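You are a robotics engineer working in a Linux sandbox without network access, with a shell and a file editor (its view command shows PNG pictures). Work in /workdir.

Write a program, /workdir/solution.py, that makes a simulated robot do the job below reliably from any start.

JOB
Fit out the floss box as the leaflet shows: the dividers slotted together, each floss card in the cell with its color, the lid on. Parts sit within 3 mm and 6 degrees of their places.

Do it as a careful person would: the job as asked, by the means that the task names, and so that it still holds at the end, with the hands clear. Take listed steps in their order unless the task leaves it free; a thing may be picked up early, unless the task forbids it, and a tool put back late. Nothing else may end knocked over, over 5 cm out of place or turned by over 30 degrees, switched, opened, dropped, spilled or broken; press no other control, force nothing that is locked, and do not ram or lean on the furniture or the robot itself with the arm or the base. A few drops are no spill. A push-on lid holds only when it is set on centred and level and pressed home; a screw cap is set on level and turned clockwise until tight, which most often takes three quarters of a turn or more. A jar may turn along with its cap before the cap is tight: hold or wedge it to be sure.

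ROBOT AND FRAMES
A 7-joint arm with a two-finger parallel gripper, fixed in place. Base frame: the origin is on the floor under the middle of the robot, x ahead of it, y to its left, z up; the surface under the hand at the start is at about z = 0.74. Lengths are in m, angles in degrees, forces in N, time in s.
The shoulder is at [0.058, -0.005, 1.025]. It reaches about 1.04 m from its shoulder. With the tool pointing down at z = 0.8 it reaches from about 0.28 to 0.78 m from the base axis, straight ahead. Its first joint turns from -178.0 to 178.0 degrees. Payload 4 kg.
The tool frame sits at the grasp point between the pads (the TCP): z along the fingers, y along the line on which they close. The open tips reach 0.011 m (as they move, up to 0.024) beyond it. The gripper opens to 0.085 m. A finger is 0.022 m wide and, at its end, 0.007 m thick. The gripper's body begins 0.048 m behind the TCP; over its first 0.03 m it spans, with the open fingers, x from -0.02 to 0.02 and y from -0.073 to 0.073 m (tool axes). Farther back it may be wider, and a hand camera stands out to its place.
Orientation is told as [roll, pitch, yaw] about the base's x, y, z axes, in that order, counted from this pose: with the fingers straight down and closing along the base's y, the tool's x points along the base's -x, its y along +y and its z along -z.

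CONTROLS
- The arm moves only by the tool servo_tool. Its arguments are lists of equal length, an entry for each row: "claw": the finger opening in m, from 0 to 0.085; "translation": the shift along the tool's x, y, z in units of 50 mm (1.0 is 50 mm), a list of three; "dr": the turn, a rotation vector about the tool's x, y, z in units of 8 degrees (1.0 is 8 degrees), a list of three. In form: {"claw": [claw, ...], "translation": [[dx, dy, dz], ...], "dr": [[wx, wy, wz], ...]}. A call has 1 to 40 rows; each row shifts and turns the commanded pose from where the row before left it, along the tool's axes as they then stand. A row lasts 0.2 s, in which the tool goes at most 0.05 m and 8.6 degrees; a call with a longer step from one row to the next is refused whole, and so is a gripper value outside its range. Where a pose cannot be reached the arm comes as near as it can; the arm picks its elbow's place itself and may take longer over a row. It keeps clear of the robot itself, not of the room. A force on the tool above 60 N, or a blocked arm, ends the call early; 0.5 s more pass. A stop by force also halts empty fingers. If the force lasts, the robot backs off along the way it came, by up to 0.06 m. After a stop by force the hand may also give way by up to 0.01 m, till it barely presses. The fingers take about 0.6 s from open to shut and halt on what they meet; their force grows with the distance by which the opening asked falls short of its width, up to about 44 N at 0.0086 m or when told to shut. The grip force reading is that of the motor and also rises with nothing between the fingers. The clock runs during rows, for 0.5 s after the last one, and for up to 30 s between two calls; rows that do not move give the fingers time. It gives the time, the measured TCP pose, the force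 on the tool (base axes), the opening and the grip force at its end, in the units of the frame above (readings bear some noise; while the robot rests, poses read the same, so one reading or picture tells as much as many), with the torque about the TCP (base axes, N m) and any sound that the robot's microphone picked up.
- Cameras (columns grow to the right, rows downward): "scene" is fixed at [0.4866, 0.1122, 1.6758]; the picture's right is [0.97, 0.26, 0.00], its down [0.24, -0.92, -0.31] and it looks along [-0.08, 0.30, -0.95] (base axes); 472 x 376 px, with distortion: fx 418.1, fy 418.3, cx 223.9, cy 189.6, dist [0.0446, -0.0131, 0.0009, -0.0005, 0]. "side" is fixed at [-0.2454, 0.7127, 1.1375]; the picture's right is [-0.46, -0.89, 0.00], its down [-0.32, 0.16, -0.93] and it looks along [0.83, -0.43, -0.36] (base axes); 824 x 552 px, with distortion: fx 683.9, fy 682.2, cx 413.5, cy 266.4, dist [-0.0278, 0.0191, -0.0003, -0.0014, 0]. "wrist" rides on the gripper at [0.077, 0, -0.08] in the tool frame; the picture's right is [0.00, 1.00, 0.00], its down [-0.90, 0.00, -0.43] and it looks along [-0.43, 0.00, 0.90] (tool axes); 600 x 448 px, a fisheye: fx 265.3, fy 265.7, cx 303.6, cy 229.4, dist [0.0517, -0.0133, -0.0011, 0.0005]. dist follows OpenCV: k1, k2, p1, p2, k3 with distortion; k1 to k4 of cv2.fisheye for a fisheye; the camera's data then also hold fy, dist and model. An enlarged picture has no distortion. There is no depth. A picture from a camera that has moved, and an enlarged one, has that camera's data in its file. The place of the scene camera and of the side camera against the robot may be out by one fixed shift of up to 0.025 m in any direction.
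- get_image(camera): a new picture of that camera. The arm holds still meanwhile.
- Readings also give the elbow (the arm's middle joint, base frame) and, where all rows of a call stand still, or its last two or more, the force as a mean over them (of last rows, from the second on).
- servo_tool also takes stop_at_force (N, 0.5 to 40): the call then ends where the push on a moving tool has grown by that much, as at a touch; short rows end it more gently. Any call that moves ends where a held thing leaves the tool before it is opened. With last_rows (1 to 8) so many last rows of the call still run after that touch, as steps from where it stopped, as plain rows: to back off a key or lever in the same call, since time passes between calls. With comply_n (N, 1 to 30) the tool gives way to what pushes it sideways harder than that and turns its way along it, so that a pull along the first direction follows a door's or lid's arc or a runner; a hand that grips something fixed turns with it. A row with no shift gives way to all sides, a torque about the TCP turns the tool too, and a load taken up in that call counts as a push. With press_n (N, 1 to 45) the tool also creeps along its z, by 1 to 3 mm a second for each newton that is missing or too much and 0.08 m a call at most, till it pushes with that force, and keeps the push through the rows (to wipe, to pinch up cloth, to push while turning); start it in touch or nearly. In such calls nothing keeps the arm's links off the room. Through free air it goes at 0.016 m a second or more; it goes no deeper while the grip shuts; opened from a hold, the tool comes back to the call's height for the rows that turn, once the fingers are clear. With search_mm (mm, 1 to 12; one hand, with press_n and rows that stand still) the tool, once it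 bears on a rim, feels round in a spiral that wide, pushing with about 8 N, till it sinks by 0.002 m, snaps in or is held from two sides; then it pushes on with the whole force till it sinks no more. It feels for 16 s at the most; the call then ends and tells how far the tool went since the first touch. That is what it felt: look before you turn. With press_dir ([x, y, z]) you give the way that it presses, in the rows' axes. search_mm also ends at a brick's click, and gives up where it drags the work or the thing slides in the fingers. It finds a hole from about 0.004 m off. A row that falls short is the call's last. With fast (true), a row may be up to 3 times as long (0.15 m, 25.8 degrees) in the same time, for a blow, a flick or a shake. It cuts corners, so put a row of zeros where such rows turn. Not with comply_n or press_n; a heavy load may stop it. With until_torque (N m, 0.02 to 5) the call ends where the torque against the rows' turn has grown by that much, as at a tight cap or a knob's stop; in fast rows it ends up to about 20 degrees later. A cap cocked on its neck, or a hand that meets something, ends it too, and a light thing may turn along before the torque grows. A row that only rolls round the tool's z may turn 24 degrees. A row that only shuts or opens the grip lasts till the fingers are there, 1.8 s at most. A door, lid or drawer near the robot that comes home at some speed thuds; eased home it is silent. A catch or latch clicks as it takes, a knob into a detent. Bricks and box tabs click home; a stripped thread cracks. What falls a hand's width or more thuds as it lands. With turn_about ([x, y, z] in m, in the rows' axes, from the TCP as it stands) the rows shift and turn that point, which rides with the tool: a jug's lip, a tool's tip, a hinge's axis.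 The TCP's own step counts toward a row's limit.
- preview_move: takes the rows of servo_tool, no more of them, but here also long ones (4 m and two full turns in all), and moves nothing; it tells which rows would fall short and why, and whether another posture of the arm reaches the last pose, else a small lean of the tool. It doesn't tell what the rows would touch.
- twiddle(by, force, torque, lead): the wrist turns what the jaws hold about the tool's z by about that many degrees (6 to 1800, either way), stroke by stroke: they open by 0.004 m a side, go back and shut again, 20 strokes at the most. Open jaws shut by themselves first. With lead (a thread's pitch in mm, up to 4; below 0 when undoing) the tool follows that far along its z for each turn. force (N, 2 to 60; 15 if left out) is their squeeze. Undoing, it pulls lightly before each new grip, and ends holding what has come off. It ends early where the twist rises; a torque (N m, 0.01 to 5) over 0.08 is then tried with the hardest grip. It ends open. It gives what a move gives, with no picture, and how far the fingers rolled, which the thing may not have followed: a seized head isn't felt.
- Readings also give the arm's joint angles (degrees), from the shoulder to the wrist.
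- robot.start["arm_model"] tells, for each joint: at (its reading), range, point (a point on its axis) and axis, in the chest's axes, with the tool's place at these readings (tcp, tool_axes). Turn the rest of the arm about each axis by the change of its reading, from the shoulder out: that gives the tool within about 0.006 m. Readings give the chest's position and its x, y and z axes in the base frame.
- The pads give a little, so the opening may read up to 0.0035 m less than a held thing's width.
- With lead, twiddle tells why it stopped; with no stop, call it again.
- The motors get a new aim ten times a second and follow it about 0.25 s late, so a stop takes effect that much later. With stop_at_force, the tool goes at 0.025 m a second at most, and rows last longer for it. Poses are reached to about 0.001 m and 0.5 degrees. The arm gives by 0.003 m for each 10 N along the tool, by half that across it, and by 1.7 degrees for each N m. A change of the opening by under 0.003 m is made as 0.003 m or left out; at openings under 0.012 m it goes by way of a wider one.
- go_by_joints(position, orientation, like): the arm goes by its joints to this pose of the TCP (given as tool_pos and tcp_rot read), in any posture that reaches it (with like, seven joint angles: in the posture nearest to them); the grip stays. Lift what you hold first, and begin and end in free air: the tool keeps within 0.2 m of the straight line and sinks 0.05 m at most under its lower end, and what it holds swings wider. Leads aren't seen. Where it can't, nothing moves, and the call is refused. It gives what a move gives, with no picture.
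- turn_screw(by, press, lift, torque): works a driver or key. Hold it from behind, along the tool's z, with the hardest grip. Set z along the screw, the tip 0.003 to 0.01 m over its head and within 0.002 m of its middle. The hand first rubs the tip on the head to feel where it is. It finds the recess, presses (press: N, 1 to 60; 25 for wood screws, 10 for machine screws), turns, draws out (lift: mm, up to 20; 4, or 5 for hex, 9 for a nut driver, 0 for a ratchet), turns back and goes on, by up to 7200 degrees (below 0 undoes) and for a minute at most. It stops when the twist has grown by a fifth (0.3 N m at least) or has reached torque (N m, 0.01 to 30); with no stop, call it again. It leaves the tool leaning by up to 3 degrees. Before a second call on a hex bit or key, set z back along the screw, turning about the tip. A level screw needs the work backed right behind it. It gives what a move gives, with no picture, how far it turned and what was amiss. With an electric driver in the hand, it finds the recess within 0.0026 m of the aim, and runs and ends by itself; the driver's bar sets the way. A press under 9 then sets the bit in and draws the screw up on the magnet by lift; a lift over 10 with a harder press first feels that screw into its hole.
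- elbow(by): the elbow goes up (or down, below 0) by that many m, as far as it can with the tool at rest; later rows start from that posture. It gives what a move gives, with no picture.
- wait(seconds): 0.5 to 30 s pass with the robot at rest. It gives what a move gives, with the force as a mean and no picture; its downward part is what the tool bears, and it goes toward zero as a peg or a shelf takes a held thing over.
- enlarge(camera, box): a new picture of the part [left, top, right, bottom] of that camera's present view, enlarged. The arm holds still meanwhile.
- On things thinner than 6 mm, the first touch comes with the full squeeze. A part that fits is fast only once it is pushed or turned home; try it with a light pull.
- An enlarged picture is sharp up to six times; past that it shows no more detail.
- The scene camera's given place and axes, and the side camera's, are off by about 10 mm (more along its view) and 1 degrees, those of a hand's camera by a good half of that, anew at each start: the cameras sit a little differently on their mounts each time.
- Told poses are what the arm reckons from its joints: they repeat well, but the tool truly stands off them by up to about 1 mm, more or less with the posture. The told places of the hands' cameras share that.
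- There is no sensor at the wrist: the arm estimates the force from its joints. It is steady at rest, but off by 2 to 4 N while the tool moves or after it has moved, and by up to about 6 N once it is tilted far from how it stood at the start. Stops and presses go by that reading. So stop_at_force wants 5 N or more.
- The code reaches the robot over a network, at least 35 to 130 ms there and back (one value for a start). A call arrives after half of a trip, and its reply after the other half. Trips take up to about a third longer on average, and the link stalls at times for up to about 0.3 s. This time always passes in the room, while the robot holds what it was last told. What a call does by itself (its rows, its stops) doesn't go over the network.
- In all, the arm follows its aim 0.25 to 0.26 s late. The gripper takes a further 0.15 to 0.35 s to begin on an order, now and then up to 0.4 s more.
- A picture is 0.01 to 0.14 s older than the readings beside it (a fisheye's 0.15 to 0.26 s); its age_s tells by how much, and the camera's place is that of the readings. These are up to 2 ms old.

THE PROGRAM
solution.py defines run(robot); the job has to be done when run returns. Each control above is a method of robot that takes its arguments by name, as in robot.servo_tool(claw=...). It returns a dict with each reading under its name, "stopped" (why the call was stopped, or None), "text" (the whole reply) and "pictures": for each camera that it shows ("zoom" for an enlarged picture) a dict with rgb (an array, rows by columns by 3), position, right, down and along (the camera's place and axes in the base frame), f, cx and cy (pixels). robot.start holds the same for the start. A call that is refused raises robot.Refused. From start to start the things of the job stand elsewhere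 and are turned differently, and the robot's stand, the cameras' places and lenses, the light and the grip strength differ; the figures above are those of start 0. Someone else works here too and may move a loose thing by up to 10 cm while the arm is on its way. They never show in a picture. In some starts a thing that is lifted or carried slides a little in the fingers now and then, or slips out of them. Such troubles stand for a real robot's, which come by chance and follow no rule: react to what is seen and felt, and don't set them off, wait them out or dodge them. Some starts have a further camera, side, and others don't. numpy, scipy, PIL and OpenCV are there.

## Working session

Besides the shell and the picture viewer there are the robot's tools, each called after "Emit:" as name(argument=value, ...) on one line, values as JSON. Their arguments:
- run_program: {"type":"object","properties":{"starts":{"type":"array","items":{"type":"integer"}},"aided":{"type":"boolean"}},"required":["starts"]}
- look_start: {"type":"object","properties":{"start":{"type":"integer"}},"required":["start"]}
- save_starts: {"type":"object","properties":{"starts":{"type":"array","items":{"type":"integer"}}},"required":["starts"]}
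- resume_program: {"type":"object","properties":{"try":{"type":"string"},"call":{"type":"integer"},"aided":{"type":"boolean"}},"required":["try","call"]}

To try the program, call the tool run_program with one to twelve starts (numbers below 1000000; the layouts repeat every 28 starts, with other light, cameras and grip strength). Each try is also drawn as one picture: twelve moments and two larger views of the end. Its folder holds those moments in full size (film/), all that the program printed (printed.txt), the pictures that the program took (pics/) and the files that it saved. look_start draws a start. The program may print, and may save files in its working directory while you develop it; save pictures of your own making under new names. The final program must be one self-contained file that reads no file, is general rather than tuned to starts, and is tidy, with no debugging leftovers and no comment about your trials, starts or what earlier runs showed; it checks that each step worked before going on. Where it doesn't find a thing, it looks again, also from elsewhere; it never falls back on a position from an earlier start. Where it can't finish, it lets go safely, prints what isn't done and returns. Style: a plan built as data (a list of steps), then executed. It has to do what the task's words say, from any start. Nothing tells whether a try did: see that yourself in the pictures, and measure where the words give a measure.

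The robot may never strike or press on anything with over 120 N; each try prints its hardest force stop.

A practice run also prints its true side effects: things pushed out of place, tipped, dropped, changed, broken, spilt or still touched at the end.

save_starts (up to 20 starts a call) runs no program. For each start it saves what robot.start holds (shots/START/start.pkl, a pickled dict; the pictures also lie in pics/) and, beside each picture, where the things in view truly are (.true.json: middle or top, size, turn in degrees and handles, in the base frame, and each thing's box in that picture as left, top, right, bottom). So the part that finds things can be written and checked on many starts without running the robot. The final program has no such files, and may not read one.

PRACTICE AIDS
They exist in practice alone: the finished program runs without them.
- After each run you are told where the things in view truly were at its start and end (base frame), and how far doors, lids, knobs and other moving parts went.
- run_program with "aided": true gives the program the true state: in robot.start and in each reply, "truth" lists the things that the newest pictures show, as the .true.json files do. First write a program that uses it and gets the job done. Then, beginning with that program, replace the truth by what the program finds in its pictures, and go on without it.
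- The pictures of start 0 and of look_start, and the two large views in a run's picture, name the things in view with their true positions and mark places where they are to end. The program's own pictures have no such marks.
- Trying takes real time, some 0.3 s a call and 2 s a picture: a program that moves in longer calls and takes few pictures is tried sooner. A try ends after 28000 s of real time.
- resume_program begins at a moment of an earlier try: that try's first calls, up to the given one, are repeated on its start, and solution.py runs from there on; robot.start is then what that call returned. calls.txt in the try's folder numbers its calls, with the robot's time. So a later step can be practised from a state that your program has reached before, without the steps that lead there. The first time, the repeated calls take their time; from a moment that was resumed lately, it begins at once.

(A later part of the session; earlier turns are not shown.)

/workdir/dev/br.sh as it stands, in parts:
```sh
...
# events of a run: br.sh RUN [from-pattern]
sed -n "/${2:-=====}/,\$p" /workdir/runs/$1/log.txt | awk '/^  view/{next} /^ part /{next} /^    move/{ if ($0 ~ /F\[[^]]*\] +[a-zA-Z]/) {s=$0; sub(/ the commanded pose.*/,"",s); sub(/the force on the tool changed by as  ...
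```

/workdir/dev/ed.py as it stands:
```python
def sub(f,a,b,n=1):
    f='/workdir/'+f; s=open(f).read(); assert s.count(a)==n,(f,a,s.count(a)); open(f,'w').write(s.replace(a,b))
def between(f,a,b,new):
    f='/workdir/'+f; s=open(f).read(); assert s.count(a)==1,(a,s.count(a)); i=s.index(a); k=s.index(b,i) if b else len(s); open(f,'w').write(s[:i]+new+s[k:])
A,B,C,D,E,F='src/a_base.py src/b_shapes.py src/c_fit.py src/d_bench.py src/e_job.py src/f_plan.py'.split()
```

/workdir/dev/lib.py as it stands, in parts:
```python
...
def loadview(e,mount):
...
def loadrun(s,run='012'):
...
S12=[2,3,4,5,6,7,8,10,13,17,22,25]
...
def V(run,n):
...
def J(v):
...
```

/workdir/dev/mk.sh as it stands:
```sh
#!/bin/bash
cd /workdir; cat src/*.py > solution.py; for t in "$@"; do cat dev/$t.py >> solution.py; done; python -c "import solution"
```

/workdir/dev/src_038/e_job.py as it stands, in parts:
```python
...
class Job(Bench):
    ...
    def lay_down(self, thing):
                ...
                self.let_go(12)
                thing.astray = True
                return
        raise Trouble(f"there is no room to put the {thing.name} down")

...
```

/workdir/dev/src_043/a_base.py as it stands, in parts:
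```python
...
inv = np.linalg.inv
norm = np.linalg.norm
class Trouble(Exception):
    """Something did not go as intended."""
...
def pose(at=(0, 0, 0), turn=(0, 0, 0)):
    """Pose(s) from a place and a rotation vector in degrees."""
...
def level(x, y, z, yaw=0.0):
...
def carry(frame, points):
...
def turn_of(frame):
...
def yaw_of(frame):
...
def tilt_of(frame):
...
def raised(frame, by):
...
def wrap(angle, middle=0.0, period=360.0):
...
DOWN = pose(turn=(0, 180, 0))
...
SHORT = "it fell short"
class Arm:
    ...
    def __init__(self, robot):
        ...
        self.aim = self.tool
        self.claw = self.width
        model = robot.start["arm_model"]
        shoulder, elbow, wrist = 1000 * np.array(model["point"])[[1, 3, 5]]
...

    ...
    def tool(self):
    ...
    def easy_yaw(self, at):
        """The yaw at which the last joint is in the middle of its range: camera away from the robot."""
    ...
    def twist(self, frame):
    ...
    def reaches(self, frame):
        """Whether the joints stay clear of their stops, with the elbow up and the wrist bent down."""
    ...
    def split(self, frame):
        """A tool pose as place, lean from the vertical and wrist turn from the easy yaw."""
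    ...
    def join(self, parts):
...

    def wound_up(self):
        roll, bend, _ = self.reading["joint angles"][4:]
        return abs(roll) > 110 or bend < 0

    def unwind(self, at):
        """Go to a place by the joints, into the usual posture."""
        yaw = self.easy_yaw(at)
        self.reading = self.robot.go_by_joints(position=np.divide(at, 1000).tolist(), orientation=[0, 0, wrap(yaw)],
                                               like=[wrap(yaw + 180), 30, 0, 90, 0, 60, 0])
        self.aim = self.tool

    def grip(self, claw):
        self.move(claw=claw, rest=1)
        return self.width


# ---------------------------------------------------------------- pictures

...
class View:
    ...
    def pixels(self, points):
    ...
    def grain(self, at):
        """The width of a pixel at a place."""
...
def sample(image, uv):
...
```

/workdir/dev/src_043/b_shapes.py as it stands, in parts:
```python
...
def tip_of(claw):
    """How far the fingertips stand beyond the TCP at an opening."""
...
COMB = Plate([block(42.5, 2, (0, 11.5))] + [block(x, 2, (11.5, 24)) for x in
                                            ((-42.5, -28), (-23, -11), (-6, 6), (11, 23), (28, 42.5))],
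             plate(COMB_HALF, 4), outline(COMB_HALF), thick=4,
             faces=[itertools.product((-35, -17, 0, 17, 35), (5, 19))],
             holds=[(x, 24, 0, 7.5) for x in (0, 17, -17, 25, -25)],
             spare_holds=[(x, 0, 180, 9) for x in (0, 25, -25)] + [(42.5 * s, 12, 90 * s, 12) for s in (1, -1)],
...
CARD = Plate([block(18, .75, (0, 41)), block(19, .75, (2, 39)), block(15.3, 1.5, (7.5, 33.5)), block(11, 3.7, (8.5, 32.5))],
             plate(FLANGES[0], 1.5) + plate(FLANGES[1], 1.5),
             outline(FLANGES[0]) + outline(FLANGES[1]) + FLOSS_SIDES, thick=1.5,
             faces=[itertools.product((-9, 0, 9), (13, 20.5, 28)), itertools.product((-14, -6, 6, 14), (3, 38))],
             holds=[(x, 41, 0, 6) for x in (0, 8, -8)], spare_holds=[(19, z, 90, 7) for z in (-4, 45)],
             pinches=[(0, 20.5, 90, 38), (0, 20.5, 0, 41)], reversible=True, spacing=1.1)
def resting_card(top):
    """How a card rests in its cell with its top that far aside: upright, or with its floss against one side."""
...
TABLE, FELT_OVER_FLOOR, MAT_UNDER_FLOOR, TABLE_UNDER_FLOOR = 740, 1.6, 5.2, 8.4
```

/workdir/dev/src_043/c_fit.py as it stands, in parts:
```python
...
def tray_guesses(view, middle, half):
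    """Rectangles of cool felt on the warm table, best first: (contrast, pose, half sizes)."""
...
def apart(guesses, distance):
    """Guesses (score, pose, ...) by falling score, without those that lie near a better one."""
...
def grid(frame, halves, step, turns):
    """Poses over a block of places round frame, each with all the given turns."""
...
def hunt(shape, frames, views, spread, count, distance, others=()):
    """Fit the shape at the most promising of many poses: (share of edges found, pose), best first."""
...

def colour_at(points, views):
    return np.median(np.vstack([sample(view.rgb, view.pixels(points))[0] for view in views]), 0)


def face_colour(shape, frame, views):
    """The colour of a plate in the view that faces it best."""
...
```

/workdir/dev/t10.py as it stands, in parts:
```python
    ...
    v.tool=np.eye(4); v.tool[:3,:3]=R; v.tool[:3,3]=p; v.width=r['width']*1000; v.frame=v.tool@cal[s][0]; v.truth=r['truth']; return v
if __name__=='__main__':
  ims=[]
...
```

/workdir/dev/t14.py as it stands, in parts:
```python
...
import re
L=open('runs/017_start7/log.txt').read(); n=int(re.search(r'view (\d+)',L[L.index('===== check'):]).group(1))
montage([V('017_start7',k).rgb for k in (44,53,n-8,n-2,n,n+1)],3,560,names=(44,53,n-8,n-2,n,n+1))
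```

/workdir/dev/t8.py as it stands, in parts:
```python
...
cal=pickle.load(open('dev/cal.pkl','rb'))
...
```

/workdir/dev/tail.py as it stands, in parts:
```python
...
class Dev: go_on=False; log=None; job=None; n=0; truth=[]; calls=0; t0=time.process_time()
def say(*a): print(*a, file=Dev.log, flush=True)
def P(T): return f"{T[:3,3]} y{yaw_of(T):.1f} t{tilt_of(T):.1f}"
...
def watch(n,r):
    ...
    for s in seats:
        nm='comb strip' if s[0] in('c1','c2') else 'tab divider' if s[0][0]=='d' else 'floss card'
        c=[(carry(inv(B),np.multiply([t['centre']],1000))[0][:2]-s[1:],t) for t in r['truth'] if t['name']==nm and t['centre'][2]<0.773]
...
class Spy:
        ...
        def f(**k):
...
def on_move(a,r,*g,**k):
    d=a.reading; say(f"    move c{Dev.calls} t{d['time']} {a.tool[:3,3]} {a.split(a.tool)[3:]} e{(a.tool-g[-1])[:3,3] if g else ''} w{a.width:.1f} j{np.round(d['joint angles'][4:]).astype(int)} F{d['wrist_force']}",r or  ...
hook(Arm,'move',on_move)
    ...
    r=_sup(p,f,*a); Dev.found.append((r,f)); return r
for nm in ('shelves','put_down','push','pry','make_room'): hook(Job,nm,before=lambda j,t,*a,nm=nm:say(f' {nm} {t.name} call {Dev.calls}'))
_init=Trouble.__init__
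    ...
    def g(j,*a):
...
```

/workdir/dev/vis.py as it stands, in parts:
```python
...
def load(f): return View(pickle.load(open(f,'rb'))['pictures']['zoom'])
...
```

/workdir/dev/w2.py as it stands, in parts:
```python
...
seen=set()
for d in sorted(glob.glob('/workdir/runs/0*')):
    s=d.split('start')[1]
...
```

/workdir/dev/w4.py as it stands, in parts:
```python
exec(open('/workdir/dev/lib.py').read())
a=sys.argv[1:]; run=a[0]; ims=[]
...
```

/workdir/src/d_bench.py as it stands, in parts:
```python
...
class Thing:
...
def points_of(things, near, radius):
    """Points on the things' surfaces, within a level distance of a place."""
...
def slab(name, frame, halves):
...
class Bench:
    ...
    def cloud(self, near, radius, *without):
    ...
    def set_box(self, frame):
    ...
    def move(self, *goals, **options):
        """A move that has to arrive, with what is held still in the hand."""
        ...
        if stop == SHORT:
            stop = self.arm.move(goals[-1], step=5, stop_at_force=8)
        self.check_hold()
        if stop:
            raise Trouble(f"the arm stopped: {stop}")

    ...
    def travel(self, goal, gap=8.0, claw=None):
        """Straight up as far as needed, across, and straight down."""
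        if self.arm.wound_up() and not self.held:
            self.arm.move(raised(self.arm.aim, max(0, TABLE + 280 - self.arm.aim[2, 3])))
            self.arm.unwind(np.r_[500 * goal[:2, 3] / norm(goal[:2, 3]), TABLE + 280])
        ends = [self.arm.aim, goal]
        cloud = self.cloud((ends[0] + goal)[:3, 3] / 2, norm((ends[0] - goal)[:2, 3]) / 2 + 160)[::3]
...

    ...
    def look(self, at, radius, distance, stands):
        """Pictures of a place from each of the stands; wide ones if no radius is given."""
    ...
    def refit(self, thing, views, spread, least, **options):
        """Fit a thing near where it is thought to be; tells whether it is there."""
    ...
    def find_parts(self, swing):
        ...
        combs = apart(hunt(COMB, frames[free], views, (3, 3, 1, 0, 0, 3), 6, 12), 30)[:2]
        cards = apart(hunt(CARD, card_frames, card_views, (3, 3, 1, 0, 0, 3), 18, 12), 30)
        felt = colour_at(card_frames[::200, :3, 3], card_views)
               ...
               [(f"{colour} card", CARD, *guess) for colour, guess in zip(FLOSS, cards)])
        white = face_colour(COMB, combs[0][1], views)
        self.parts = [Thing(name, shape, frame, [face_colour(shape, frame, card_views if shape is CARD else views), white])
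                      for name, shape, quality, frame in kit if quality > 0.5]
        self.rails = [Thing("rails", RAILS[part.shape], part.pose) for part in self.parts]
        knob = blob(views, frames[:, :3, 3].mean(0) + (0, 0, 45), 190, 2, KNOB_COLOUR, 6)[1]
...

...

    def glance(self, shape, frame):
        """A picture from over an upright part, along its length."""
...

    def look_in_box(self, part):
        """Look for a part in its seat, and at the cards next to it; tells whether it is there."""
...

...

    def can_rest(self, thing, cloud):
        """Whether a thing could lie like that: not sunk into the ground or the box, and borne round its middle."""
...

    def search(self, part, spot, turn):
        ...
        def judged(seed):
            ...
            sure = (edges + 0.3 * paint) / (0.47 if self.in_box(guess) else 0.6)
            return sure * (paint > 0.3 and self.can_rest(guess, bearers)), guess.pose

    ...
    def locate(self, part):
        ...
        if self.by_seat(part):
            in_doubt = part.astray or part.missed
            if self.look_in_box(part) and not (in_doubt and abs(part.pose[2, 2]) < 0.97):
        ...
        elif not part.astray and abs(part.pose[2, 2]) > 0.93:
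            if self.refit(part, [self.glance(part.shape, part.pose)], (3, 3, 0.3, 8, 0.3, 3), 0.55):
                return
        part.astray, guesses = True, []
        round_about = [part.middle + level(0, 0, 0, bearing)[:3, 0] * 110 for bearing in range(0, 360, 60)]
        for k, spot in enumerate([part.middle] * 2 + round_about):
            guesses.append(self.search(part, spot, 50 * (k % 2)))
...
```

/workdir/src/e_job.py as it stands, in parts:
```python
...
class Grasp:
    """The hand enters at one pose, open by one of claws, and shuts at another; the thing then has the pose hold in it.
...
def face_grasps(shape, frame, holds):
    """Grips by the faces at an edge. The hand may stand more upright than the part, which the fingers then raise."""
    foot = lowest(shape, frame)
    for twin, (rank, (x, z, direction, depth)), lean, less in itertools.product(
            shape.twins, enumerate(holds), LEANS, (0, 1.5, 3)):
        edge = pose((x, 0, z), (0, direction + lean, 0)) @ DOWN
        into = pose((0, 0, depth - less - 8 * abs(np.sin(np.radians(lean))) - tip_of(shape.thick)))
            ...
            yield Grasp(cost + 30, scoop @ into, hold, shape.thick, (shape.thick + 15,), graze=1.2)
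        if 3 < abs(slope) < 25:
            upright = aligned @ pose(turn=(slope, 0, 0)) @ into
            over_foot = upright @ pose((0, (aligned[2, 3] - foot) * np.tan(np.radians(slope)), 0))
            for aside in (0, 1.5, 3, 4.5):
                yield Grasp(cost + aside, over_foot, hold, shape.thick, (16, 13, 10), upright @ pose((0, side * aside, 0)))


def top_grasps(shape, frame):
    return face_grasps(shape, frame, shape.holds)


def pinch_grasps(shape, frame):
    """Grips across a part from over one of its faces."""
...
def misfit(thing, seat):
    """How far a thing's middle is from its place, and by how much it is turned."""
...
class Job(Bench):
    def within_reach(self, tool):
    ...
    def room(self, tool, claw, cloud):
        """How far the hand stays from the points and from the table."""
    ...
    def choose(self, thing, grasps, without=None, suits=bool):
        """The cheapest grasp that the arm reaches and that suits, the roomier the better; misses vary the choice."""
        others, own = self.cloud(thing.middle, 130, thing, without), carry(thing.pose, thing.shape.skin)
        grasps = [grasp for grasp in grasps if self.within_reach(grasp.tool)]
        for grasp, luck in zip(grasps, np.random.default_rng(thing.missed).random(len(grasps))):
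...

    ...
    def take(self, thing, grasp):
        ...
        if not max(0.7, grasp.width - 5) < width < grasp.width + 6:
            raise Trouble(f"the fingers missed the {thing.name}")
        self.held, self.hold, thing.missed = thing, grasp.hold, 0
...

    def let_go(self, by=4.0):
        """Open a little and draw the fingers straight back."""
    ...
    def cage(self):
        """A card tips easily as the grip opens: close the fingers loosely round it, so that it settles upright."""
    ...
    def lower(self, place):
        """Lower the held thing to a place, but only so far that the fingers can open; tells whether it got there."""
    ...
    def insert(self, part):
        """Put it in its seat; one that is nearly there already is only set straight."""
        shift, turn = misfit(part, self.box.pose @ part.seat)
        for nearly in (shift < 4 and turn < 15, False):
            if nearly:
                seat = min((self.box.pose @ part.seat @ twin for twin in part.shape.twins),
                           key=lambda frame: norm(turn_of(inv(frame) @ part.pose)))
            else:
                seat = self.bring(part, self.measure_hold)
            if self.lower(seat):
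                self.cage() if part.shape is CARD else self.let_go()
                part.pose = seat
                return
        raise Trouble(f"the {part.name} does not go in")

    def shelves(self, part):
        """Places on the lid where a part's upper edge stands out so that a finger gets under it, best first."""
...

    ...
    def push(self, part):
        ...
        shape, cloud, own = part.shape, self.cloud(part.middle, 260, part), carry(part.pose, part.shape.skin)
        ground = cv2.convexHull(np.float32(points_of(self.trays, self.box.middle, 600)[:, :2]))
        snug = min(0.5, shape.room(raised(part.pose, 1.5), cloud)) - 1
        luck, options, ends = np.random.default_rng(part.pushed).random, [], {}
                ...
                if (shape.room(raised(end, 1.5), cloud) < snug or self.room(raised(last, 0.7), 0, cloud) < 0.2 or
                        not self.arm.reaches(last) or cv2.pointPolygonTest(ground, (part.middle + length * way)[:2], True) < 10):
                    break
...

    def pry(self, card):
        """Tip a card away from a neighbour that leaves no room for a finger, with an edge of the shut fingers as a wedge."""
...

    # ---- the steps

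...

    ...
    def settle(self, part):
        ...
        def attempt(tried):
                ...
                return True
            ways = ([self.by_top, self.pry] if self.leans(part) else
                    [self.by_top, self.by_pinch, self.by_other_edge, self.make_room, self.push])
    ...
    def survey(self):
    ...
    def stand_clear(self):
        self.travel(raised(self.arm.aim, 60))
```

View /workdir/dev/a.png

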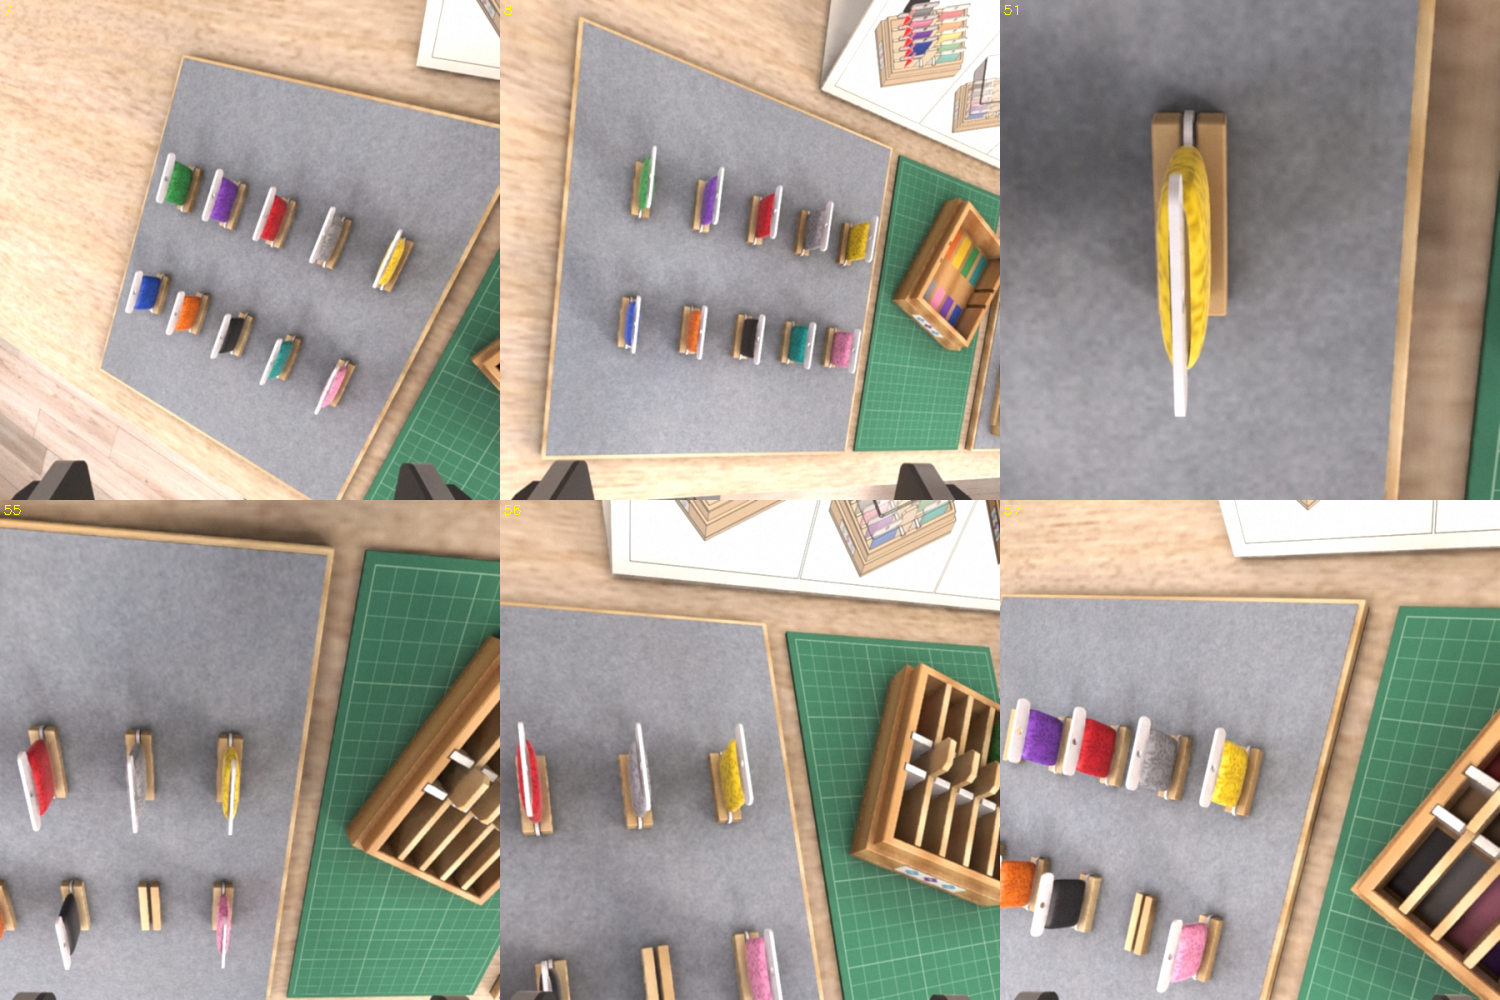

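```bash
cd /workdir; cat > dev/w5.py <<'E'
exec(open('/workdir/dev/lib.py').read())
import re,os
seen=set()
for d in sorted(glob.glob('/workdir/runs/0*'),reverse=True):
    s=d.split('start')[1]
    if not os.path.exists(d+'/log.txt') or s in seen: continue
    L=open(d+'/log.txt').read()
    if ' part black' not in L: continue
    seen.add(s); run=d.split('/')[-1]
    n=int(re.findall(r'view (\d+)',L[:L.index(' part comb')])[-1])
    vs=[V(run,k) for k in range(n-3,n+1)]; j=J(vs[-1]); T=[t for v in vs for t in v.truth]
    for tray,views in zip(j.trays,(vs[:2],vs[2:])):
        cards=np.array([t['centre'] for t in T if t['name']=='floss card'])*1000
        if norm(cards.mean(0)-tray.middle)>120: continue
        frames = grid(tray.pose, (*(tray.shape.high[:2] - 16), 0), 2.5, [np.eye(4), level(0, 0, 0, 90)])
        for count,dist in ((18,12),(45,5)):
            t0=time.time(); g=apart(hunt(CARD, frames, views, (3, 3, 1, 0, 0, 3), count, dist),30)
            print(run,count,f'{time.time()-t0:.0f}s',' '.join(f'{q:.2f}/{norm(cards-(f[:3,3]+(0,0,20.5)),axis=1).min():.0f}' for q,f in g[:12]))
E
python dev/w5.py; ls runs/012_start2 | head
```

```text
044_start21 18 3s 0.71/46 0.69/2 0.68/2 0.66/1 0.65/11 0.65/1 0.64/1 0.62/1 0.62/2 0.51/1
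044_start21 45 42s 0.74/2 0.71/46 0.69/2 0.69/1 0.68/2 0.67/1 0.67/1 0.64/1 0.62/1 0.62/2
044_start16 18 3s 0.79/1 0.72/1 0.71/1 0.70/1 0.69/1 0.68/45 0.63/1 0.63/1 0.62/1 0.61/1
044_start16 45 49s 0.84/1 0.76/1 0.75/1 0.73/1 0.72/1 0.70/45 0.67/1 0.65/1 0.63/1 0.63/1
044_start12 18 3s 0.75/1 0.71/46 0.69/1 0.69/1 0.66/1 0.66/1 0.59/1 0.57/1 0.57/1 0.56/1
044_start12 45 44s 0.76/1 0.74/46 0.73/2 0.71/1 0.70/1 0.70/1 0.66/1 0.58/1 0.58/1 0.56/1
038_start7 18 3s 0.77/1 0.67/2 0.66/1 0.66/1 0.66/1 0.64/46 0.63/1 0.58/1 0.58/1 0.54/1
038_start7 45 42s 0.78/1 0.69/1 0.68/1 0.67/46 0.67/5 0.67/2 0.66/1 0.61/1 0.59/1 0.55/1
038_start5 18 3s 0.78/2 0.75/1 0.69/1 0.68/47 0.64/1 0.64/1 0.64/0 0.61/1 0.60/1 0.56/1
038_start5 45 47s 0.78/2 0.75/1 0.69/1 0.69/47 0.68/1 0.65/1 0.64/1 0.64/0 0.61/1 0.58/1
038_start1 18 3s 0.78/46 0.78/2 0.78/3 0.77/2 0.71/2 0.68/1 0.64/3 0.62/3 0.61/1 0.59/2
038_start1 45 49s 0.81/3 0.78/3 0.78/46 0.77/2 0.76/2 0.71/1 0.68/3 0.66/3 0.66/1 0.62/2
038_start0 18 3s 0.82/1 0.77/1 0.70/45 0.68/1 0.67/1 0.66/1 0.62/1 0.62/1 0.61/1 0.59/1
038_start0 45 46s 0.82/1 0.77/1 0.71/2 0.70/45 0.70/1 0.67/2 0.67/1 0.64/1 0.63/1 0.62/2
calls.txt
data.pkl
film
film.png
pics
printed.txt
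solution.py
```

```bash
cd /workdir; python - <<'E'
exec(open('/workdir/dev/lib.py').read())
d=loadrun(2); print(type(d), d.keys() if isinstance(d,dict) else len(d))
for k,v in (d.items() if isinstance(d,dict) else []): print(k,type(v),len(v) if hasattr(v,'__len__') else '')
E
grep -l 'loadrun' dev/*.py | tail -4; tail -25 dev/$(grep -l 'linear_sum\|FLOSS\|face_colour' dev/t*.py | tail -1 | xargs basename)
```

```text
<class 'dict'> dict_keys(['truth', 'told', 'over', 'box0', 'box1', 'box2', 'box3', 'fing', 'c0', 'c1', 'd0', 'd1', 'l0', 'l1', 'l2', 'L'])
truth <class 'list'> 16
told <class 'numpy.ndarray'> 4
over <class 'dict'> 4
box0 <class 'dict'> 4
box1 <class 'dict'> 4
box2 <class 'dict'> 4
box3 <class 'dict'> 4
fing <class 'dict'> 4
c0 <class 'dict'> 4
c1 <class 'dict'> 4
d0 <class 'dict'> 4
d1 <class 'dict'> 4
l0 <class 'dict'> 4
l1 <class 'dict'> 4
l2 <class 'dict'> 4
L <class 'numpy.ndarray'> 3
dev/t6.py
dev/t7.py
dev/t8.py
dev/t9.pybasename: missing operand
Try 'basename --help' for more information.
tail: error reading 'dev/': Is a directory
```

```bash
cd /workdir; cat dev/t8.py | head -30; python - <<'E'
exec(open('/workdir/dev/lib.py').read())
c=pickle.load(open('/workdir/dev/cal.pkl','rb')); print(type(c), list(c)[:3], type(c[2]), [np.shape(x) for x in c[2]] if not isinstance(c[2],dict) else c[2].keys())
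E
```

```text
exec(open('/workdir/dev/lib.py').read())
cal=pickle.load(open('dev/cal.pkl','rb'))
ims=[]
def knob_sil(v):
    h=cv2.cvtColor(cv2.GaussianBlur(v.rgb,(0,0),0.8),cv2.COLOR_RGB2HSV); m=((h[...,0]>125)&(h[...,0]<152)&(h[...,1]>100)).astype(np.uint8)
    n,lab,st,ce=cv2.connectedComponentsWithStats(m); k=1+st[1:,4].argmax()
    c=cv2.findContours((lab==k).astype(np.uint8),cv2.RETR_EXTERNAL,cv2.CHAIN_APPROX_NONE)[0][0][:,0]
    return c.astype(float)
A=np.arange(24)*np.pi/12; D=np.c_[np.cos(A),np.sin(A)]
for s in S12:
    if s==3: continue
    d=loadrun(s); M,Bx=cal[s]; z=Bx[2,3]+1.6
    V=[loadview(d['l'+k],M) for k in '012']; S=[(knob_sil(v)@D.T).max(0)+.3 for v in V]
    a=np.arange(60)*np.pi/30
    def res(x):
        P=np.vstack([np.c_[x[0]+r*np.cos(a),x[1]+r*np.sin(a),0*a+z+zz] for r,zz in((x[2],x[3]),(x[2],x[4]-1),(x[2]-1,x[4]))])
        return np.concatenate([(v.pixels(P)@D.T).max(0)-sv for v,sv in zip(V,S)])
    r=least_squares(res,[*d['L'][:2],9,31,50],loss='soft_l1'); x=r.x
    # yaw search
    best=[]
    for H in (31,34,37,40):
        sh=Shape([block(1,1,(0,1))],ring(49.6,60.6,H)+ring(50,61,0),spacing=2,faint=True)
        F=np.array([level(x[0],x[1],z,y) for y in np.arange(0,180,1.)]); sc=sum(match(sh,F,v,1.5,sh.points,sh.ways) for v in V)
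        best.append((sc.max()/len(sh.points)/3,H,sc.argmax()))
    print(s,x,np.std(r.fun).round(2),[(round(float(b[0]),2),b[1],int(b[2])) for b in best])
    if s in (7,13):
        sh=Shape([block(1,1,(0,1))],ring(50,61,33)+ring(50,61,0)+circle(8.4,53.5),spacing=3,faint=True)
        T=level(x[0],x[1],z,best[1][2])
        for v in V:
            t=v.tones(True); im=np.clip(128+np.dstack([ (t[...,1]-np.median(t[...,1]))*500]*3),0,255).astype(np.uint8)
<class 'dict'> [2, 3, 4] <class 'tuple'> [(4, 4), (4, 4)]
```

```bash
cd /workdir; cat > dev/w5.py <<'E'
exec(open('/workdir/dev/lib.py').read())
import re,os
def data():
    cal=pickle.load(open('dev/cal.pkl','rb'))
    for s in S12:
        if s==3: continue
        d=loadrun(s); M,Bx=cal[s]; felt=Bx[:3,3]+(0,0,1.6)
        cards=np.array([t['centre'] for t in d['truth'] if t['name']=='floss card'])*1000
        trays=[slab('tray',f,np.add(h,3)) for _,f,h in tray_guesses(loadview(d['over'],M),felt,480)[:2]]
        yield f'012_{s}',min(trays,key=lambda t:norm(t.middle-cards.mean(0))),[loadview(d[k],M) for k in ('c0','c1')],cards
    seen=set()
    for d in sorted(glob.glob('/workdir/runs/0*'),reverse=True):
        s=d.split('start')[1]
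        if not os.path.exists(d+'/log.txt') or s in seen: continue
        L=open(d+'/log.txt').read()
        if ' part black' not in L: continue
        seen.add(s); run=d.split('/')[-1]
        n=int(re.findall(r'view (\d+)',L[:L.index(' part comb')])[-1])
        vs=[V(run,k) for k in range(n-3,n+1)]; j=J(vs[-1]); T=[t for v in vs for t in v.truth]
        cards=np.array([t['centre'] for t in T if t['name']=='floss card'])*1000
        for tray,views in zip(j.trays,(vs[:2],vs[2:])):
            if norm(cards.mean(0)-tray.middle)<120: yield run,tray,views,cards
def white_top(frames,views,slack):
    tops=carry(frames,np.array([(x,0,41) for x in range(-14,15,7)],float)); out=[]
    for view in views:
        white=np.float32(cv2.GaussianBlur(view.rgb,(0,0),0.8).min(2)); size=2*round(slack/view.grain(frames[0,:3,3]))+1
        rise=cv2.dilate(white,np.ones((size,size)))/(cv2.medianBlur(np.uint8(white),61)+10.0).astype(np.float32)
        out.append(sample(rise,view.pixels(tops)).min(1))
    return np.min(out,0)
if __name__=='__main__':
  for run,tray,views,cards in data():
    frames = grid(tray.pose, (*(tray.shape.high[:2] - 16), 0), 2.5, [np.eye(4), level(0, 0, 0, 90)])
    w=white_top(frames,views,2.0); rank=np.argsort(np.argsort(-w))
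    near=cdist(cards[:,:2],frames[:,:2,3])<2.6
    ranks=sorted({int(rank[n].min()) for n in near})
    g=apart(hunt(CARD, frames[rank<1000], views, (3, 3, 1, 0, 0, 3), 18, 12),30); ww=white_top(np.array([f for _,f in g]),views,0.7)
    print(run,'worst rank',ranks[-2:],' '.join(f'{q:.2f}/{x:.1f}/{norm(cards-(f[:3,3]+(0,0,20.5)),axis=1).min():.0f}' for (q,f),x in zip(g[:12],ww)))
E
python dev/w5.py
```

```text
012_2 worst rank [52, 73] 0.84/1.6/1 0.84/1.4/1 0.77/1.5/1 0.77/1.4/46 0.76/1.5/1 0.72/1.6/0 0.71/1.5/1 0.65/1.5/1 0.64/1.7/1 0.54/1.5/0
012_4 worst rank [50, 55] 0.92/1.7/1 0.88/1.5/1 0.85/1.6/1 0.82/1.6/2 0.77/1.5/0 0.77/1.7/1 0.75/1.7/1 0.75/1.5/2 0.75/1.6/1 0.73/1.4/47
012_5 worst rank [70, 78] 0.89/1.4/2 0.88/1.5/1 0.84/1.3/2 0.79/1.3/1 0.72/1.5/1 0.71/1.3/0 0.71/1.4/1 0.70/1.5/1 0.70/1.4/1 0.66/1.3/46
012_6 worst rank [50, 65] 0.86/1.6/1 0.83/1.4/1 0.78/1.4/1 0.77/1.6/2 0.76/1.5/1 0.73/1.7/1 0.73/1.5/1 0.73/1.4/46 0.72/1.5/1 0.70/1.4/1
012_7 worst rank [96, 101] 0.75/1.3/1 0.73/1.5/1 0.72/1.5/1 0.70/1.2/1 0.69/1.7/1 0.69/1.5/1 0.66/1.4/1 0.64/1.6/1 0.63/1.4/46 0.63/1.4/1
012_8 worst rank [56, 59] 0.87/1.5/0 0.84/1.5/0 0.83/1.7/0 0.79/1.6/1 0.77/1.7/1 0.76/1.7/1 0.74/1.5/0 0.69/1.6/1 0.66/1.5/0 0.61/1.4/46
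012_10 worst rank [54, 62] 0.85/1.4/2 0.84/1.7/1 0.82/1.4/1 0.82/1.4/46 0.80/1.7/1 0.78/1.4/1 0.77/1.7/1 0.76/1.5/1 0.75/1.5/1 0.72/1.5/1
012_13 worst rank [74, 90] 0.84/1.4/1 0.84/1.7/1 0.84/1.4/1 0.83/1.9/0 0.81/1.4/0 0.80/1.6/1 0.76/1.6/1 0.72/1.6/1 0.70/1.8/1 0.69/1.4/46
012_17 worst rank [56, 68] 0.86/1.7/1 0.85/1.5/1 0.84/1.6/1 0.78/1.5/0 0.78/1.5/1 0.77/1.7/1 0.77/1.7/0 0.75/1.5/1 0.70/1.4/45 0.67/1.6/1
012_22 worst rank [53, 58] 0.79/1.5/1 0.79/1.6/1 0.79/1.4/1 0.76/1.6/1 0.75/1.6/2 0.73/1.4/1 0.71/1.5/1 0.69/1.4/1 0.67/1.3/47 0.63/1.4/1
012_25 worst rank [52, 85] 0.83/1.5/1 0.78/1.3/1 0.78/1.4/1 0.78/1.4/1 0.76/1.4/1 0.76/1.4/1 0.75/1.5/1 0.74/1.4/2 0.72/1.5/1 0.71/1.3/46
044_start21 worst rank [68, 70] 0.71/1.3/46 0.69/1.3/2 0.68/1.2/2 0.66/1.5/1 0.65/1.7/1 0.65/1.5/1 0.64/1.4/1 0.62/1.4/1 0.62/1.3/2 0.51/1.4/1
044_start16 worst rank [48, 65] 0.79/1.7/1 0.72/1.5/1 0.71/1.6/1 0.70/1.4/1 0.68/1.5/1 0.68/1.4/45 0.63/1.6/1 0.63/1.5/1 0.62/1.5/1 0.61/1.4/1
044_start12 worst rank [68, 69] 0.75/1.5/1 0.71/1.4/46 0.69/1.6/1 0.69/1.4/1 0.66/1.6/1 0.66/1.4/1 0.59/1.5/1 0.57/1.4/1 0.57/1.4/1 0.56/1.6/1
038_start7 worst rank [84, 89] 0.77/1.5/1 0.67/1.6/2 0.66/1.2/1 0.66/1.3/1 0.66/1.6/1 0.64/1.3/46 0.63/1.3/1 0.58/1.5/1 0.58/1.6/1 0.54/1.5/1
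038_start5 worst rank [82, 91] 0.78/1.3/2 0.75/1.5/1 0.69/1.3/1 0.68/1.2/46 0.64/1.5/1 0.64/1.3/1 0.64/1.4/0 0.61/1.3/1 0.60/1.3/1 0.56/1.4/1
038_start1 worst rank [89, 100] 0.78/1.3/46 0.78/1.7/2 0.78/1.4/3 0.77/1.3/2 0.71/1.6/2 0.68/1.4/1 0.64/1.6/3 0.62/1.5/3 0.61/1.4/1 0.59/1.4/2
038_start0 worst rank [57, 81] 0.82/1.5/1 0.77/1.7/1 0.70/1.4/45 0.68/1.4/1 0.68/1.5/1 0.66/1.7/1 0.62/1.6/1 0.62/1.5/1 0.61/1.7/1 0.59/1.5/1
```

```bash
cd /workdir; cat > dev/w3.py <<'E'
exec(open('/workdir/dev/ed.py').read())
# arm
sub(A,'''        self.claw = self.width
        model''','''        self.claw, self.stuck = self.width, False
        model''')
between(A,'    def wound_up(self):','    def grip(self','''    def wound_up(self):
        """Whether the arm has strayed from its usual posture."""
        _, _, swivel, _, roll, bend, _ = self.reading["joint angles"]
        return self.stuck or abs(swivel) > 50 or abs(roll) > 110 or bend < 0

    def unwind(self, height):
        """Rise to a height with the tool upright, and go into the usual posture by the joints."""
        self.move(raised(self.aim, np.clip(height - self.aim[2, 3], 0, 40)), step=15, rest=0)
        self.move(level(*self.aim[:2, 3], max(height, self.aim[2, 3]), yaw_of(self.aim @ DOWN)) @ DOWN)
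        if self.tool[2, 3] > height - 60:
            at = np.r_[450 * self.aim[:2, 3] / norm(self.aim[:2, 3]), height]
            yaw = self.easy_yaw(at)
            self.reading = self.robot.go_by_joints(position=(at / 1000).tolist(), orientation=[0, 0, wrap(yaw)],
                                                   like=[wrap(yaw + 180), 30, 0, 90, 0, 60, 0])
            self.aim, self.stuck = self.tool, False

''')
sub(D,'''            self.arm.move(raised(self.arm.aim, max(0, TABLE + 280 - self.arm.aim[2, 3])))
            self.arm.unwind(np.r_[500 * goal[:2, 3] / norm(goal[:2, 3]), TABLE + 280])
''','''            self.arm.unwind(TABLE + 300)
''')
sub(D,'''            stop = self.arm.move(goals[-1], step=5, stop_at_force=8)
''','''            stop = self.arm.move(goals[-1], step=5, stop_at_force=8)
            self.arm.stuck = stop == SHORT
''')
# survey
sub(C,'''def colour_at(''','''def white_topped(frames, views, count):
    """So many of the poses of a card at which all views show its upper edge whitest."""
    tops, rises = carry(frames, np.array([(x, 0, CARD.height) for x in range(-14, 15, 7)])), []
    for view in views:
        white = cv2.GaussianBlur(view.rgb, (0, 0), 0.8).min(2)
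        near = np.ones((2 * round(2 / view.grain(frames[0, :3, 3])) + 1,) * 2)
        rise = cv2.dilate(white, near) / np.float32(cv2.medianBlur(white, 61) + 10.0)
        rises.append(sample(rise, view.pixels(tops)).min(1))
    return frames[np.argsort(-np.min(rises, 0))[:count]]


def colour_at(''')
sub(D,'hunt(CARD, card_frames, card_views, (3, 3, 1, 0, 0, 3), 18, 12)','hunt(CARD, white_topped(card_frames, card_views, 500), card_views, (3, 3, 1, 0, 0, 3), 18, 12)')
between(D,'        white = face_colour(COMB','        self.rails = [','''        teeth = carry(combs[0][1], np.array([(x, 0, COMB.height) for x in range(-34, 35, 17)]))
        white = (2 * colour_at(teeth, views) + face_colour(COMB, combs[0][1], views)) / 3
        self.parts = [Thing(name, shape, frame, [white if shape is COMB else face_colour(
                          shape, frame, card_views if shape is CARD else views), white])
                      for name, shape, quality, frame in kit if quality > (0.42 if shape is CARD else 0.5)]
''')
between(D,'    def glance(self','    def look_in_box','''    def glance(self, shape, frame, aside=0.0):
        """A picture from over an upright part, along its length, or from so many degrees aside."""
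        middle = carry(frame, shape.middle[None])[0]
        turn = wrap(yaw_of(frame) - self.arm.easy_yaw(middle), period=180)
        swing, lean = level(0, 0, 0, turn % 180)[:2, 0] * aside
        radius = 80 if norm(middle - self.box.middle) < 70 else 35 + shape.high[0] / 2
        return self.look(middle, radius, 170 + 1.5 * aside, [dict(lean=lean, swing=swing, turn=turn, ahead=2)])[0]

''')
sub(D,'''            if self.refit(part, [self.glance(part.shape, part.pose)], (3, 3, 0.3, 8, 0.3, 3), 0.55):
''','''            views = [self.glance(part.shape, part.pose, aside) for aside in (24, 0)]
            if self.refit(part, views, (10, 6, 0.3, 8, 0.3, 4), 0.55, rounds=5, tries=1500):
''')
sub(D,'''    def can_rest(self''','''    def inland(self, point):
        """How far a place lies inside the area of the trays and the box."""
        corners = np.vstack([carry(thing.pose, thing.shape.corners) for thing in self.trays + [self.box]])
        return cv2.pointPolygonTest(cv2.convexHull(np.float32(corners[:, :2])), point[:2], True)

    def can_rest(self''')
sub(D,'''            return sure * (paint > 0.3 and''','''            sure *= np.clip(1 + self.inland(guess.middle) / 60, 0.65, 1)
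            return sure * (paint > 0.3 and''')
sub(D,'[part.middle] * 2 + round_about):','[part.middle] * 2 + [spot for spot in round_about if self.inland(spot) > -30]):')
sub(E,'''        ground = cv2.convexHull(np.float32(points_of(self.trays, self.box.middle, 600)[:, :2]))
''','')
sub(E,'cv2.pointPolygonTest(ground, (part.middle + length * way)[:2], True) < 10','self.inland(part.middle + length * way) < 10')
sub(E,'''            raise Trouble(f"the fingers missed''','''            thing.astray = True
            raise Trouble(f"the fingers missed''')
sub(D,'in_doubt = part.astray or part.missed','in_doubt = part.astray')
# wedge
between(E,'        if 3 < abs(slope) < 25:','def top_grasps','''        if 3 < abs(slope) < 25:
            upright, height = aligned @ pose(turn=(slope, 0, 0)), aligned[2, 3] - foot
            stood = upright @ pose((0, 0.75 * height * np.tan(np.radians(slope)), height - height / np.cos(np.radians(slope))))
            for aside in (0, 1.5, 3, 4.5):
                yield Grasp(cost + aside, stood @ into, hold, shape.thick, (16, 13, 10), upright @ pose((0, side * aside, 0)) @ into)
            for tilt, aside in itertools.product((12, 20, 28), (2.2, 1.5)) if not lean else ():
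                wedge = upright @ pose((0, -side * (shape.thick / 2 + aside), 2), (side * tilt, 0, 0))
                yield Grasp(cost + 30 - 5 * aside, stood @ into, hold, shape.thick, (shape.thick + 7,),
                            wedge @ pose((0, side * (shape.thick + 7) / 2, -tip_of(shape.thick + 7))))


''')
sub(E,'''    """Grips by the faces at an edge. The hand may stand more upright than the part, which the fingers then raise."""''',
'''    """Grips by the faces at an edge.

    The hand may stand more upright than the part, which the fingers then raise. Where a part leans close to its
    neighbour, the hand tilts away so that the edge of a finger enters the gap like a wedge.
    """''')
sub(E,'grasps = [grasp for grasp in grasps if self.within_reach(grasp.tool)]','grasps = [grasp for grasp in grasps if self.within_reach(grasp.tool) and self.arm.reaches(grasp.entry)]')
between(E,'    def pry(self, card):','    # ---- the steps','')
sub(E,'[self.by_top, self.pry]','[self.by_top, self.make_room]')
between(E,'''        """Put it in its seat; one''','    def shelves(','''        """Put it in its seat; one that is nearly there already is only set straight."""
        shift, turn = misfit(part, self.box.pose @ part.seat)
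        seat = min((self.box.pose @ part.seat @ twin for twin in part.shape.twins),
                   key=lambda frame: norm(turn_of(inv(frame) @ part.pose)))
        if not (shift < 4 and turn < 15 and self.lower(seat)):
            seat = self.bring(part, self.measure_hold)
            if not self.lower(seat):
                raise Trouble(f"the {part.name} does not go in")
        self.cage() if part.shape is CARD else self.let_go()
        part.pose = seat

''')
sub(E,'''        self.travel(raised(self.arm.aim, 60))''','''        self.arm.move(raised(self.arm.aim, max(0, TABLE + 200 - self.arm.aim[2, 3])))''')
T='dev/tail.py'
sub(T,"'push','pry','make_room'","'push','make_room'")
sub(T,"d['joint angles'][4:]","d['joint angles'][2:]")
E
python dev/w3.py; cat > dev/w6.py <<'E'
exec(open('/workdir/dev/lib.py').read())
v=V('044_start16',112); j=J(v); P={p.name.split()[0]:p for p in j.parts}
for p in j.parts:
    if p.seat is not None: p.pose=j.box.pose@p.seat
card=P['pink']; B=j.box.pose
for yaw in (0,90,45):
  j.set_box(level(*B[:3,3],yaw_of(B)+yaw))
  for top in (4.8,-4.8,6.4,-6.4,8,-8):
    out=[]
    for nb in (0,1,2):
        for q in (P['purple'],P['grey']): q.pose=j.box.pose@q.seat@pose((0,-np.sign(top)*nb,0))
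        card.pose=j.box.pose@card.seat@resting_card(top); t0=time.time()
        g=j.choose(card,top_grasps(CARD,card.pose))
        out.append('   none' if not g else f'c{g.cost:.0f} w{g.claw} t{180-tilt_of(g.entry):.0f}/{180-tilt_of(g.tool):.0f} d{65-g.hold[2,3]:.1f}')
    print(yaw,top,*[f'{o:26}' for o in out],f'{time.time()-t0:.1f}s')
E
python dev/w6.py
```

```text
0 4.8 c59 w10 t6/6 d2.6          c61 w10 t6/6 d2.6          c61 w10 t6/6 d2.6          10.0s
0 -4.8 c59 w10 t6/6 d2.6          c61 w10 t6/6 d2.6          c61 w10 t6/6 d2.6          11.2s
0 6.4 c68 w8.5 t12/0 d3.2           none                       none                    11.4s
0 -6.4 c68 w8.5 t12/0 d3.2           none                       none                    12.4s
0 8    none                       none                       none                    12.1s
0 -8    none                       none                       none                    12.8s
90 4.8 c57 w10 t6/6 d2.6          c58 w10 t6/6 d2.6          c58 w10 t6/6 d2.6          4.5s
90 -4.8 c57 w10 t6/6 d2.6          c58 w10 t6/6 d2.6          c58 w10 t6/6 d2.6          4.6s
90 6.4 c65 w8.5 t12/0 d3.2           none                       none                    5.1s
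90 -6.4 c65 w8.5 t12/0 d3.2           none                       none                    5.1s
90 8    none                       none                       none                    5.3s
90 -8    none                       none                       none                    5.4s
45 4.8 c58 w10 t6/6 d2.6          c59 w10 t6/6 d2.6          c59 w10 t6/6 d2.6          8.5s
45 -4.8 c58 w10 t6/6 d2.6          c59 w10 t6/6 d2.6          c59 w10 t6/6 d2.6          9.2s
45 6.4 c66 w8.5 t12/0 d3.2           none                       none                    9.4s
45 -6.4 c66 w8.5 t12/0 d3.2           none                       none                    10.7s
45 8    none                       none                       none                    9.1s
45 -8    none                       none                       none                    10.1s
```

```bash
cd /workdir; cat > dev/w7.py <<'E'
exec(open('/workdir/dev/lib.py').read())
v=V('044_start16',112); j=J(v); P={p.name.split()[0]:p for p in j.parts}
for p in j.parts:
    if p.seat is not None: p.pose=j.box.pose@p.seat
card=P['pink']
for top,nb in ((6.4,1),(8,1)):
    for q in (P['purple'],P['grey']): q.pose=j.box.pose@q.seat@pose((0,-np.sign(top)*nb,0))
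    card.pose=j.box.pose@card.seat@resting_card(top)
    others, own = j.cloud(card.middle, 130, card), carry(card.pose, CARD.skin); S=inv(j.box.pose@card.seat); n=0
    for g in face_grasps(CARD,card.pose,CARD.holds[:1]):
        if g.claws==(8.5,) and g.hold[2,3]>61 and n<6:
            n+=1; tip=lambda T:(S@T@pose((0,0,tip_of(8.5))))[:3,3]
            print(top,f't{180-tilt_of(g.entry):.0f}',tip(g.entry),tip(g.tool),[round(float(x),1) for x in (j.room(g.entry,8.5,others),j.room(g.tool,8.5,others),j.room(g.entry,8.5,own),j.room(g.tool,1.5,others))],j.arm.reaches(g.entry))
E
python dev/w7.py
```

```text
6.4 t12 [ 0.    5.   37.38] [ 0.   -0.18 37.95] [-0.5, 0.6, 1.8, 2.7] True
6.4 t12 [ 0.    4.3  37.38] [ 0.   -0.18 37.95] [0.2, 0.6, 1.1, 2.7] True
6.4 t20 [ 0.    5.17 36.81] [ 0.   -0.18 37.95] [-0.3, 0.6, 1.5, 2.7] False
6.4 t20 [ 0.    4.47 36.81] [ 0.   -0.18 37.95] [-0.3, 0.6, 0.8, 2.7] False
6.4 t28 [ 0.    5.41 36.27] [ 0.   -0.18 37.95] [-1.5, 0.6, 1.0, 2.7] False
6.4 t28 [ 0.    4.71 36.27] [ 0.   -0.18 37.95] [-2.1, 0.6, 0.5, 2.7] False
8 t12 [-0.    6.24 36.55] [-0.   -1.59 38.02] [-1.5, 0.6, 1.8, 2.9] True
8 t12 [ 0.    5.54 36.55] [-0.   -1.59 38.02] [-0.8, 0.6, 1.1, 2.9] True
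8 t20 [ 0.    6.41 35.98] [-0.   -1.59 38.02] [-1.2, 0.6, 1.5, 2.9] False
8 t20 [ 0.    5.71 35.98] [-0.   -1.59 38.02] [-0.6, 0.6, 0.8, 2.9] False
8 t28 [-0.    6.65 35.43] [-0.   -1.59 38.02] [-0.9, 0.6, 0.2, 2.9] False
8 t28 [ 0.    5.95 35.43] [-0.   -1.59 38.02] [-1.4, 0.6, 0.5, 2.9] False
```

```bash
cd /workdir; cat > dev/w3.py <<'E'
exec(open('/workdir/dev/ed.py').read())
between(E,'            for tilt, aside in itertools.product((12, 20, 28)','def top_grasps','\n\n')
between(E,'''    """Grips by the faces at an edge.

''','    foot = lowest','''    """Grips by the faces at an edge. The hand may stand more upright than the part, which the fingers then raise."""
''')
sub(E,' and self.arm.reaches(grasp.entry)]',']')
E
python dev/w3.py; cat > dev/x8.py <<'E'
def run(robot):
    Dev.log=open('log.txt','w'); spy=Spy(robot); j=Job(spy); a=j.arm; out={}
    try:
        j.survey(); j.fit_in(LEAFLET['comb strips']); j.fit_in(LEAFLET['tab dividers'][3:]); j.fit_in(CARDS[4:5])
        c=[p for p in j.parts if p.name=='teal card'][0]
        def tt():
            t=min((x for x in Dev.truth if x['name']=='floss card'),key=lambda x:norm(np.multiply(x['centre'],1000)-c.middle))
            return t['tilt'],carry(inv(j.box.pose@c.seat),np.multiply([t['centre']],1000))[0][1]
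        S=min((j.box.pose@c.seat@t for t in CARD.twins[:2]),key=lambda S:a.twist(S@DOWN))
        at=lambda depth:S@pose((0,0,41-depth+24))@DOWN
        j.travel(at(-8),claw=18)
        for k in range(72):
            mode='ABCD'[k%4]; grip=3.6 if mode=='D' else 6
            a.move(at(grip),step=5,claw=18,rest=1); a.grip(0)
            a.move(at(-1),step=4,rest=0); a.move(at(2.8),step=1,stop_at_force=7,rest=1); d=(at(0)-a.tool)[2,3]
            if a.width<.7: continue
            for tried in range(6):
                w1=a.grip(7+.2*tried); t1=tt() if not tried else t1; w2=a.grip(3.2+.2*tried)
                if 2.1<w2<3.8+.3*tried: break
            t2=tt(); t3=''
            if mode=='B': w3=a.grip(7.2); t3=f' w{w3:.1f} {tt()[0]}'
            if mode=='C': a.move(a.aim@pose((0,0,-4)),a.aim@pose((0,0,-4.1)),step=.4,rest=0); a.move(a.aim@pose((0,0,-4)),step=2,rest=1)
            else: a.move(a.aim@pose((0,0,-8)),step=2,rest=1)
            t4=tt(); out.setdefault(mode,[]).append(f'd{d:.1f} o{t1[0]} n{tried} w{w2:.1f} c{t2[0]}{t2[1]:+.1f}{t3} >{t4[0]}{"!"*(t4[0]>2)}|')
    except Exception: say(traceback.format_exc())
    for h in sorted(out): say('res',h,sum('!' in o for o in out[h]),len(out[h]),*out[h])
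E
dev/mk.sh tail x8
```

```text
(no output)
```

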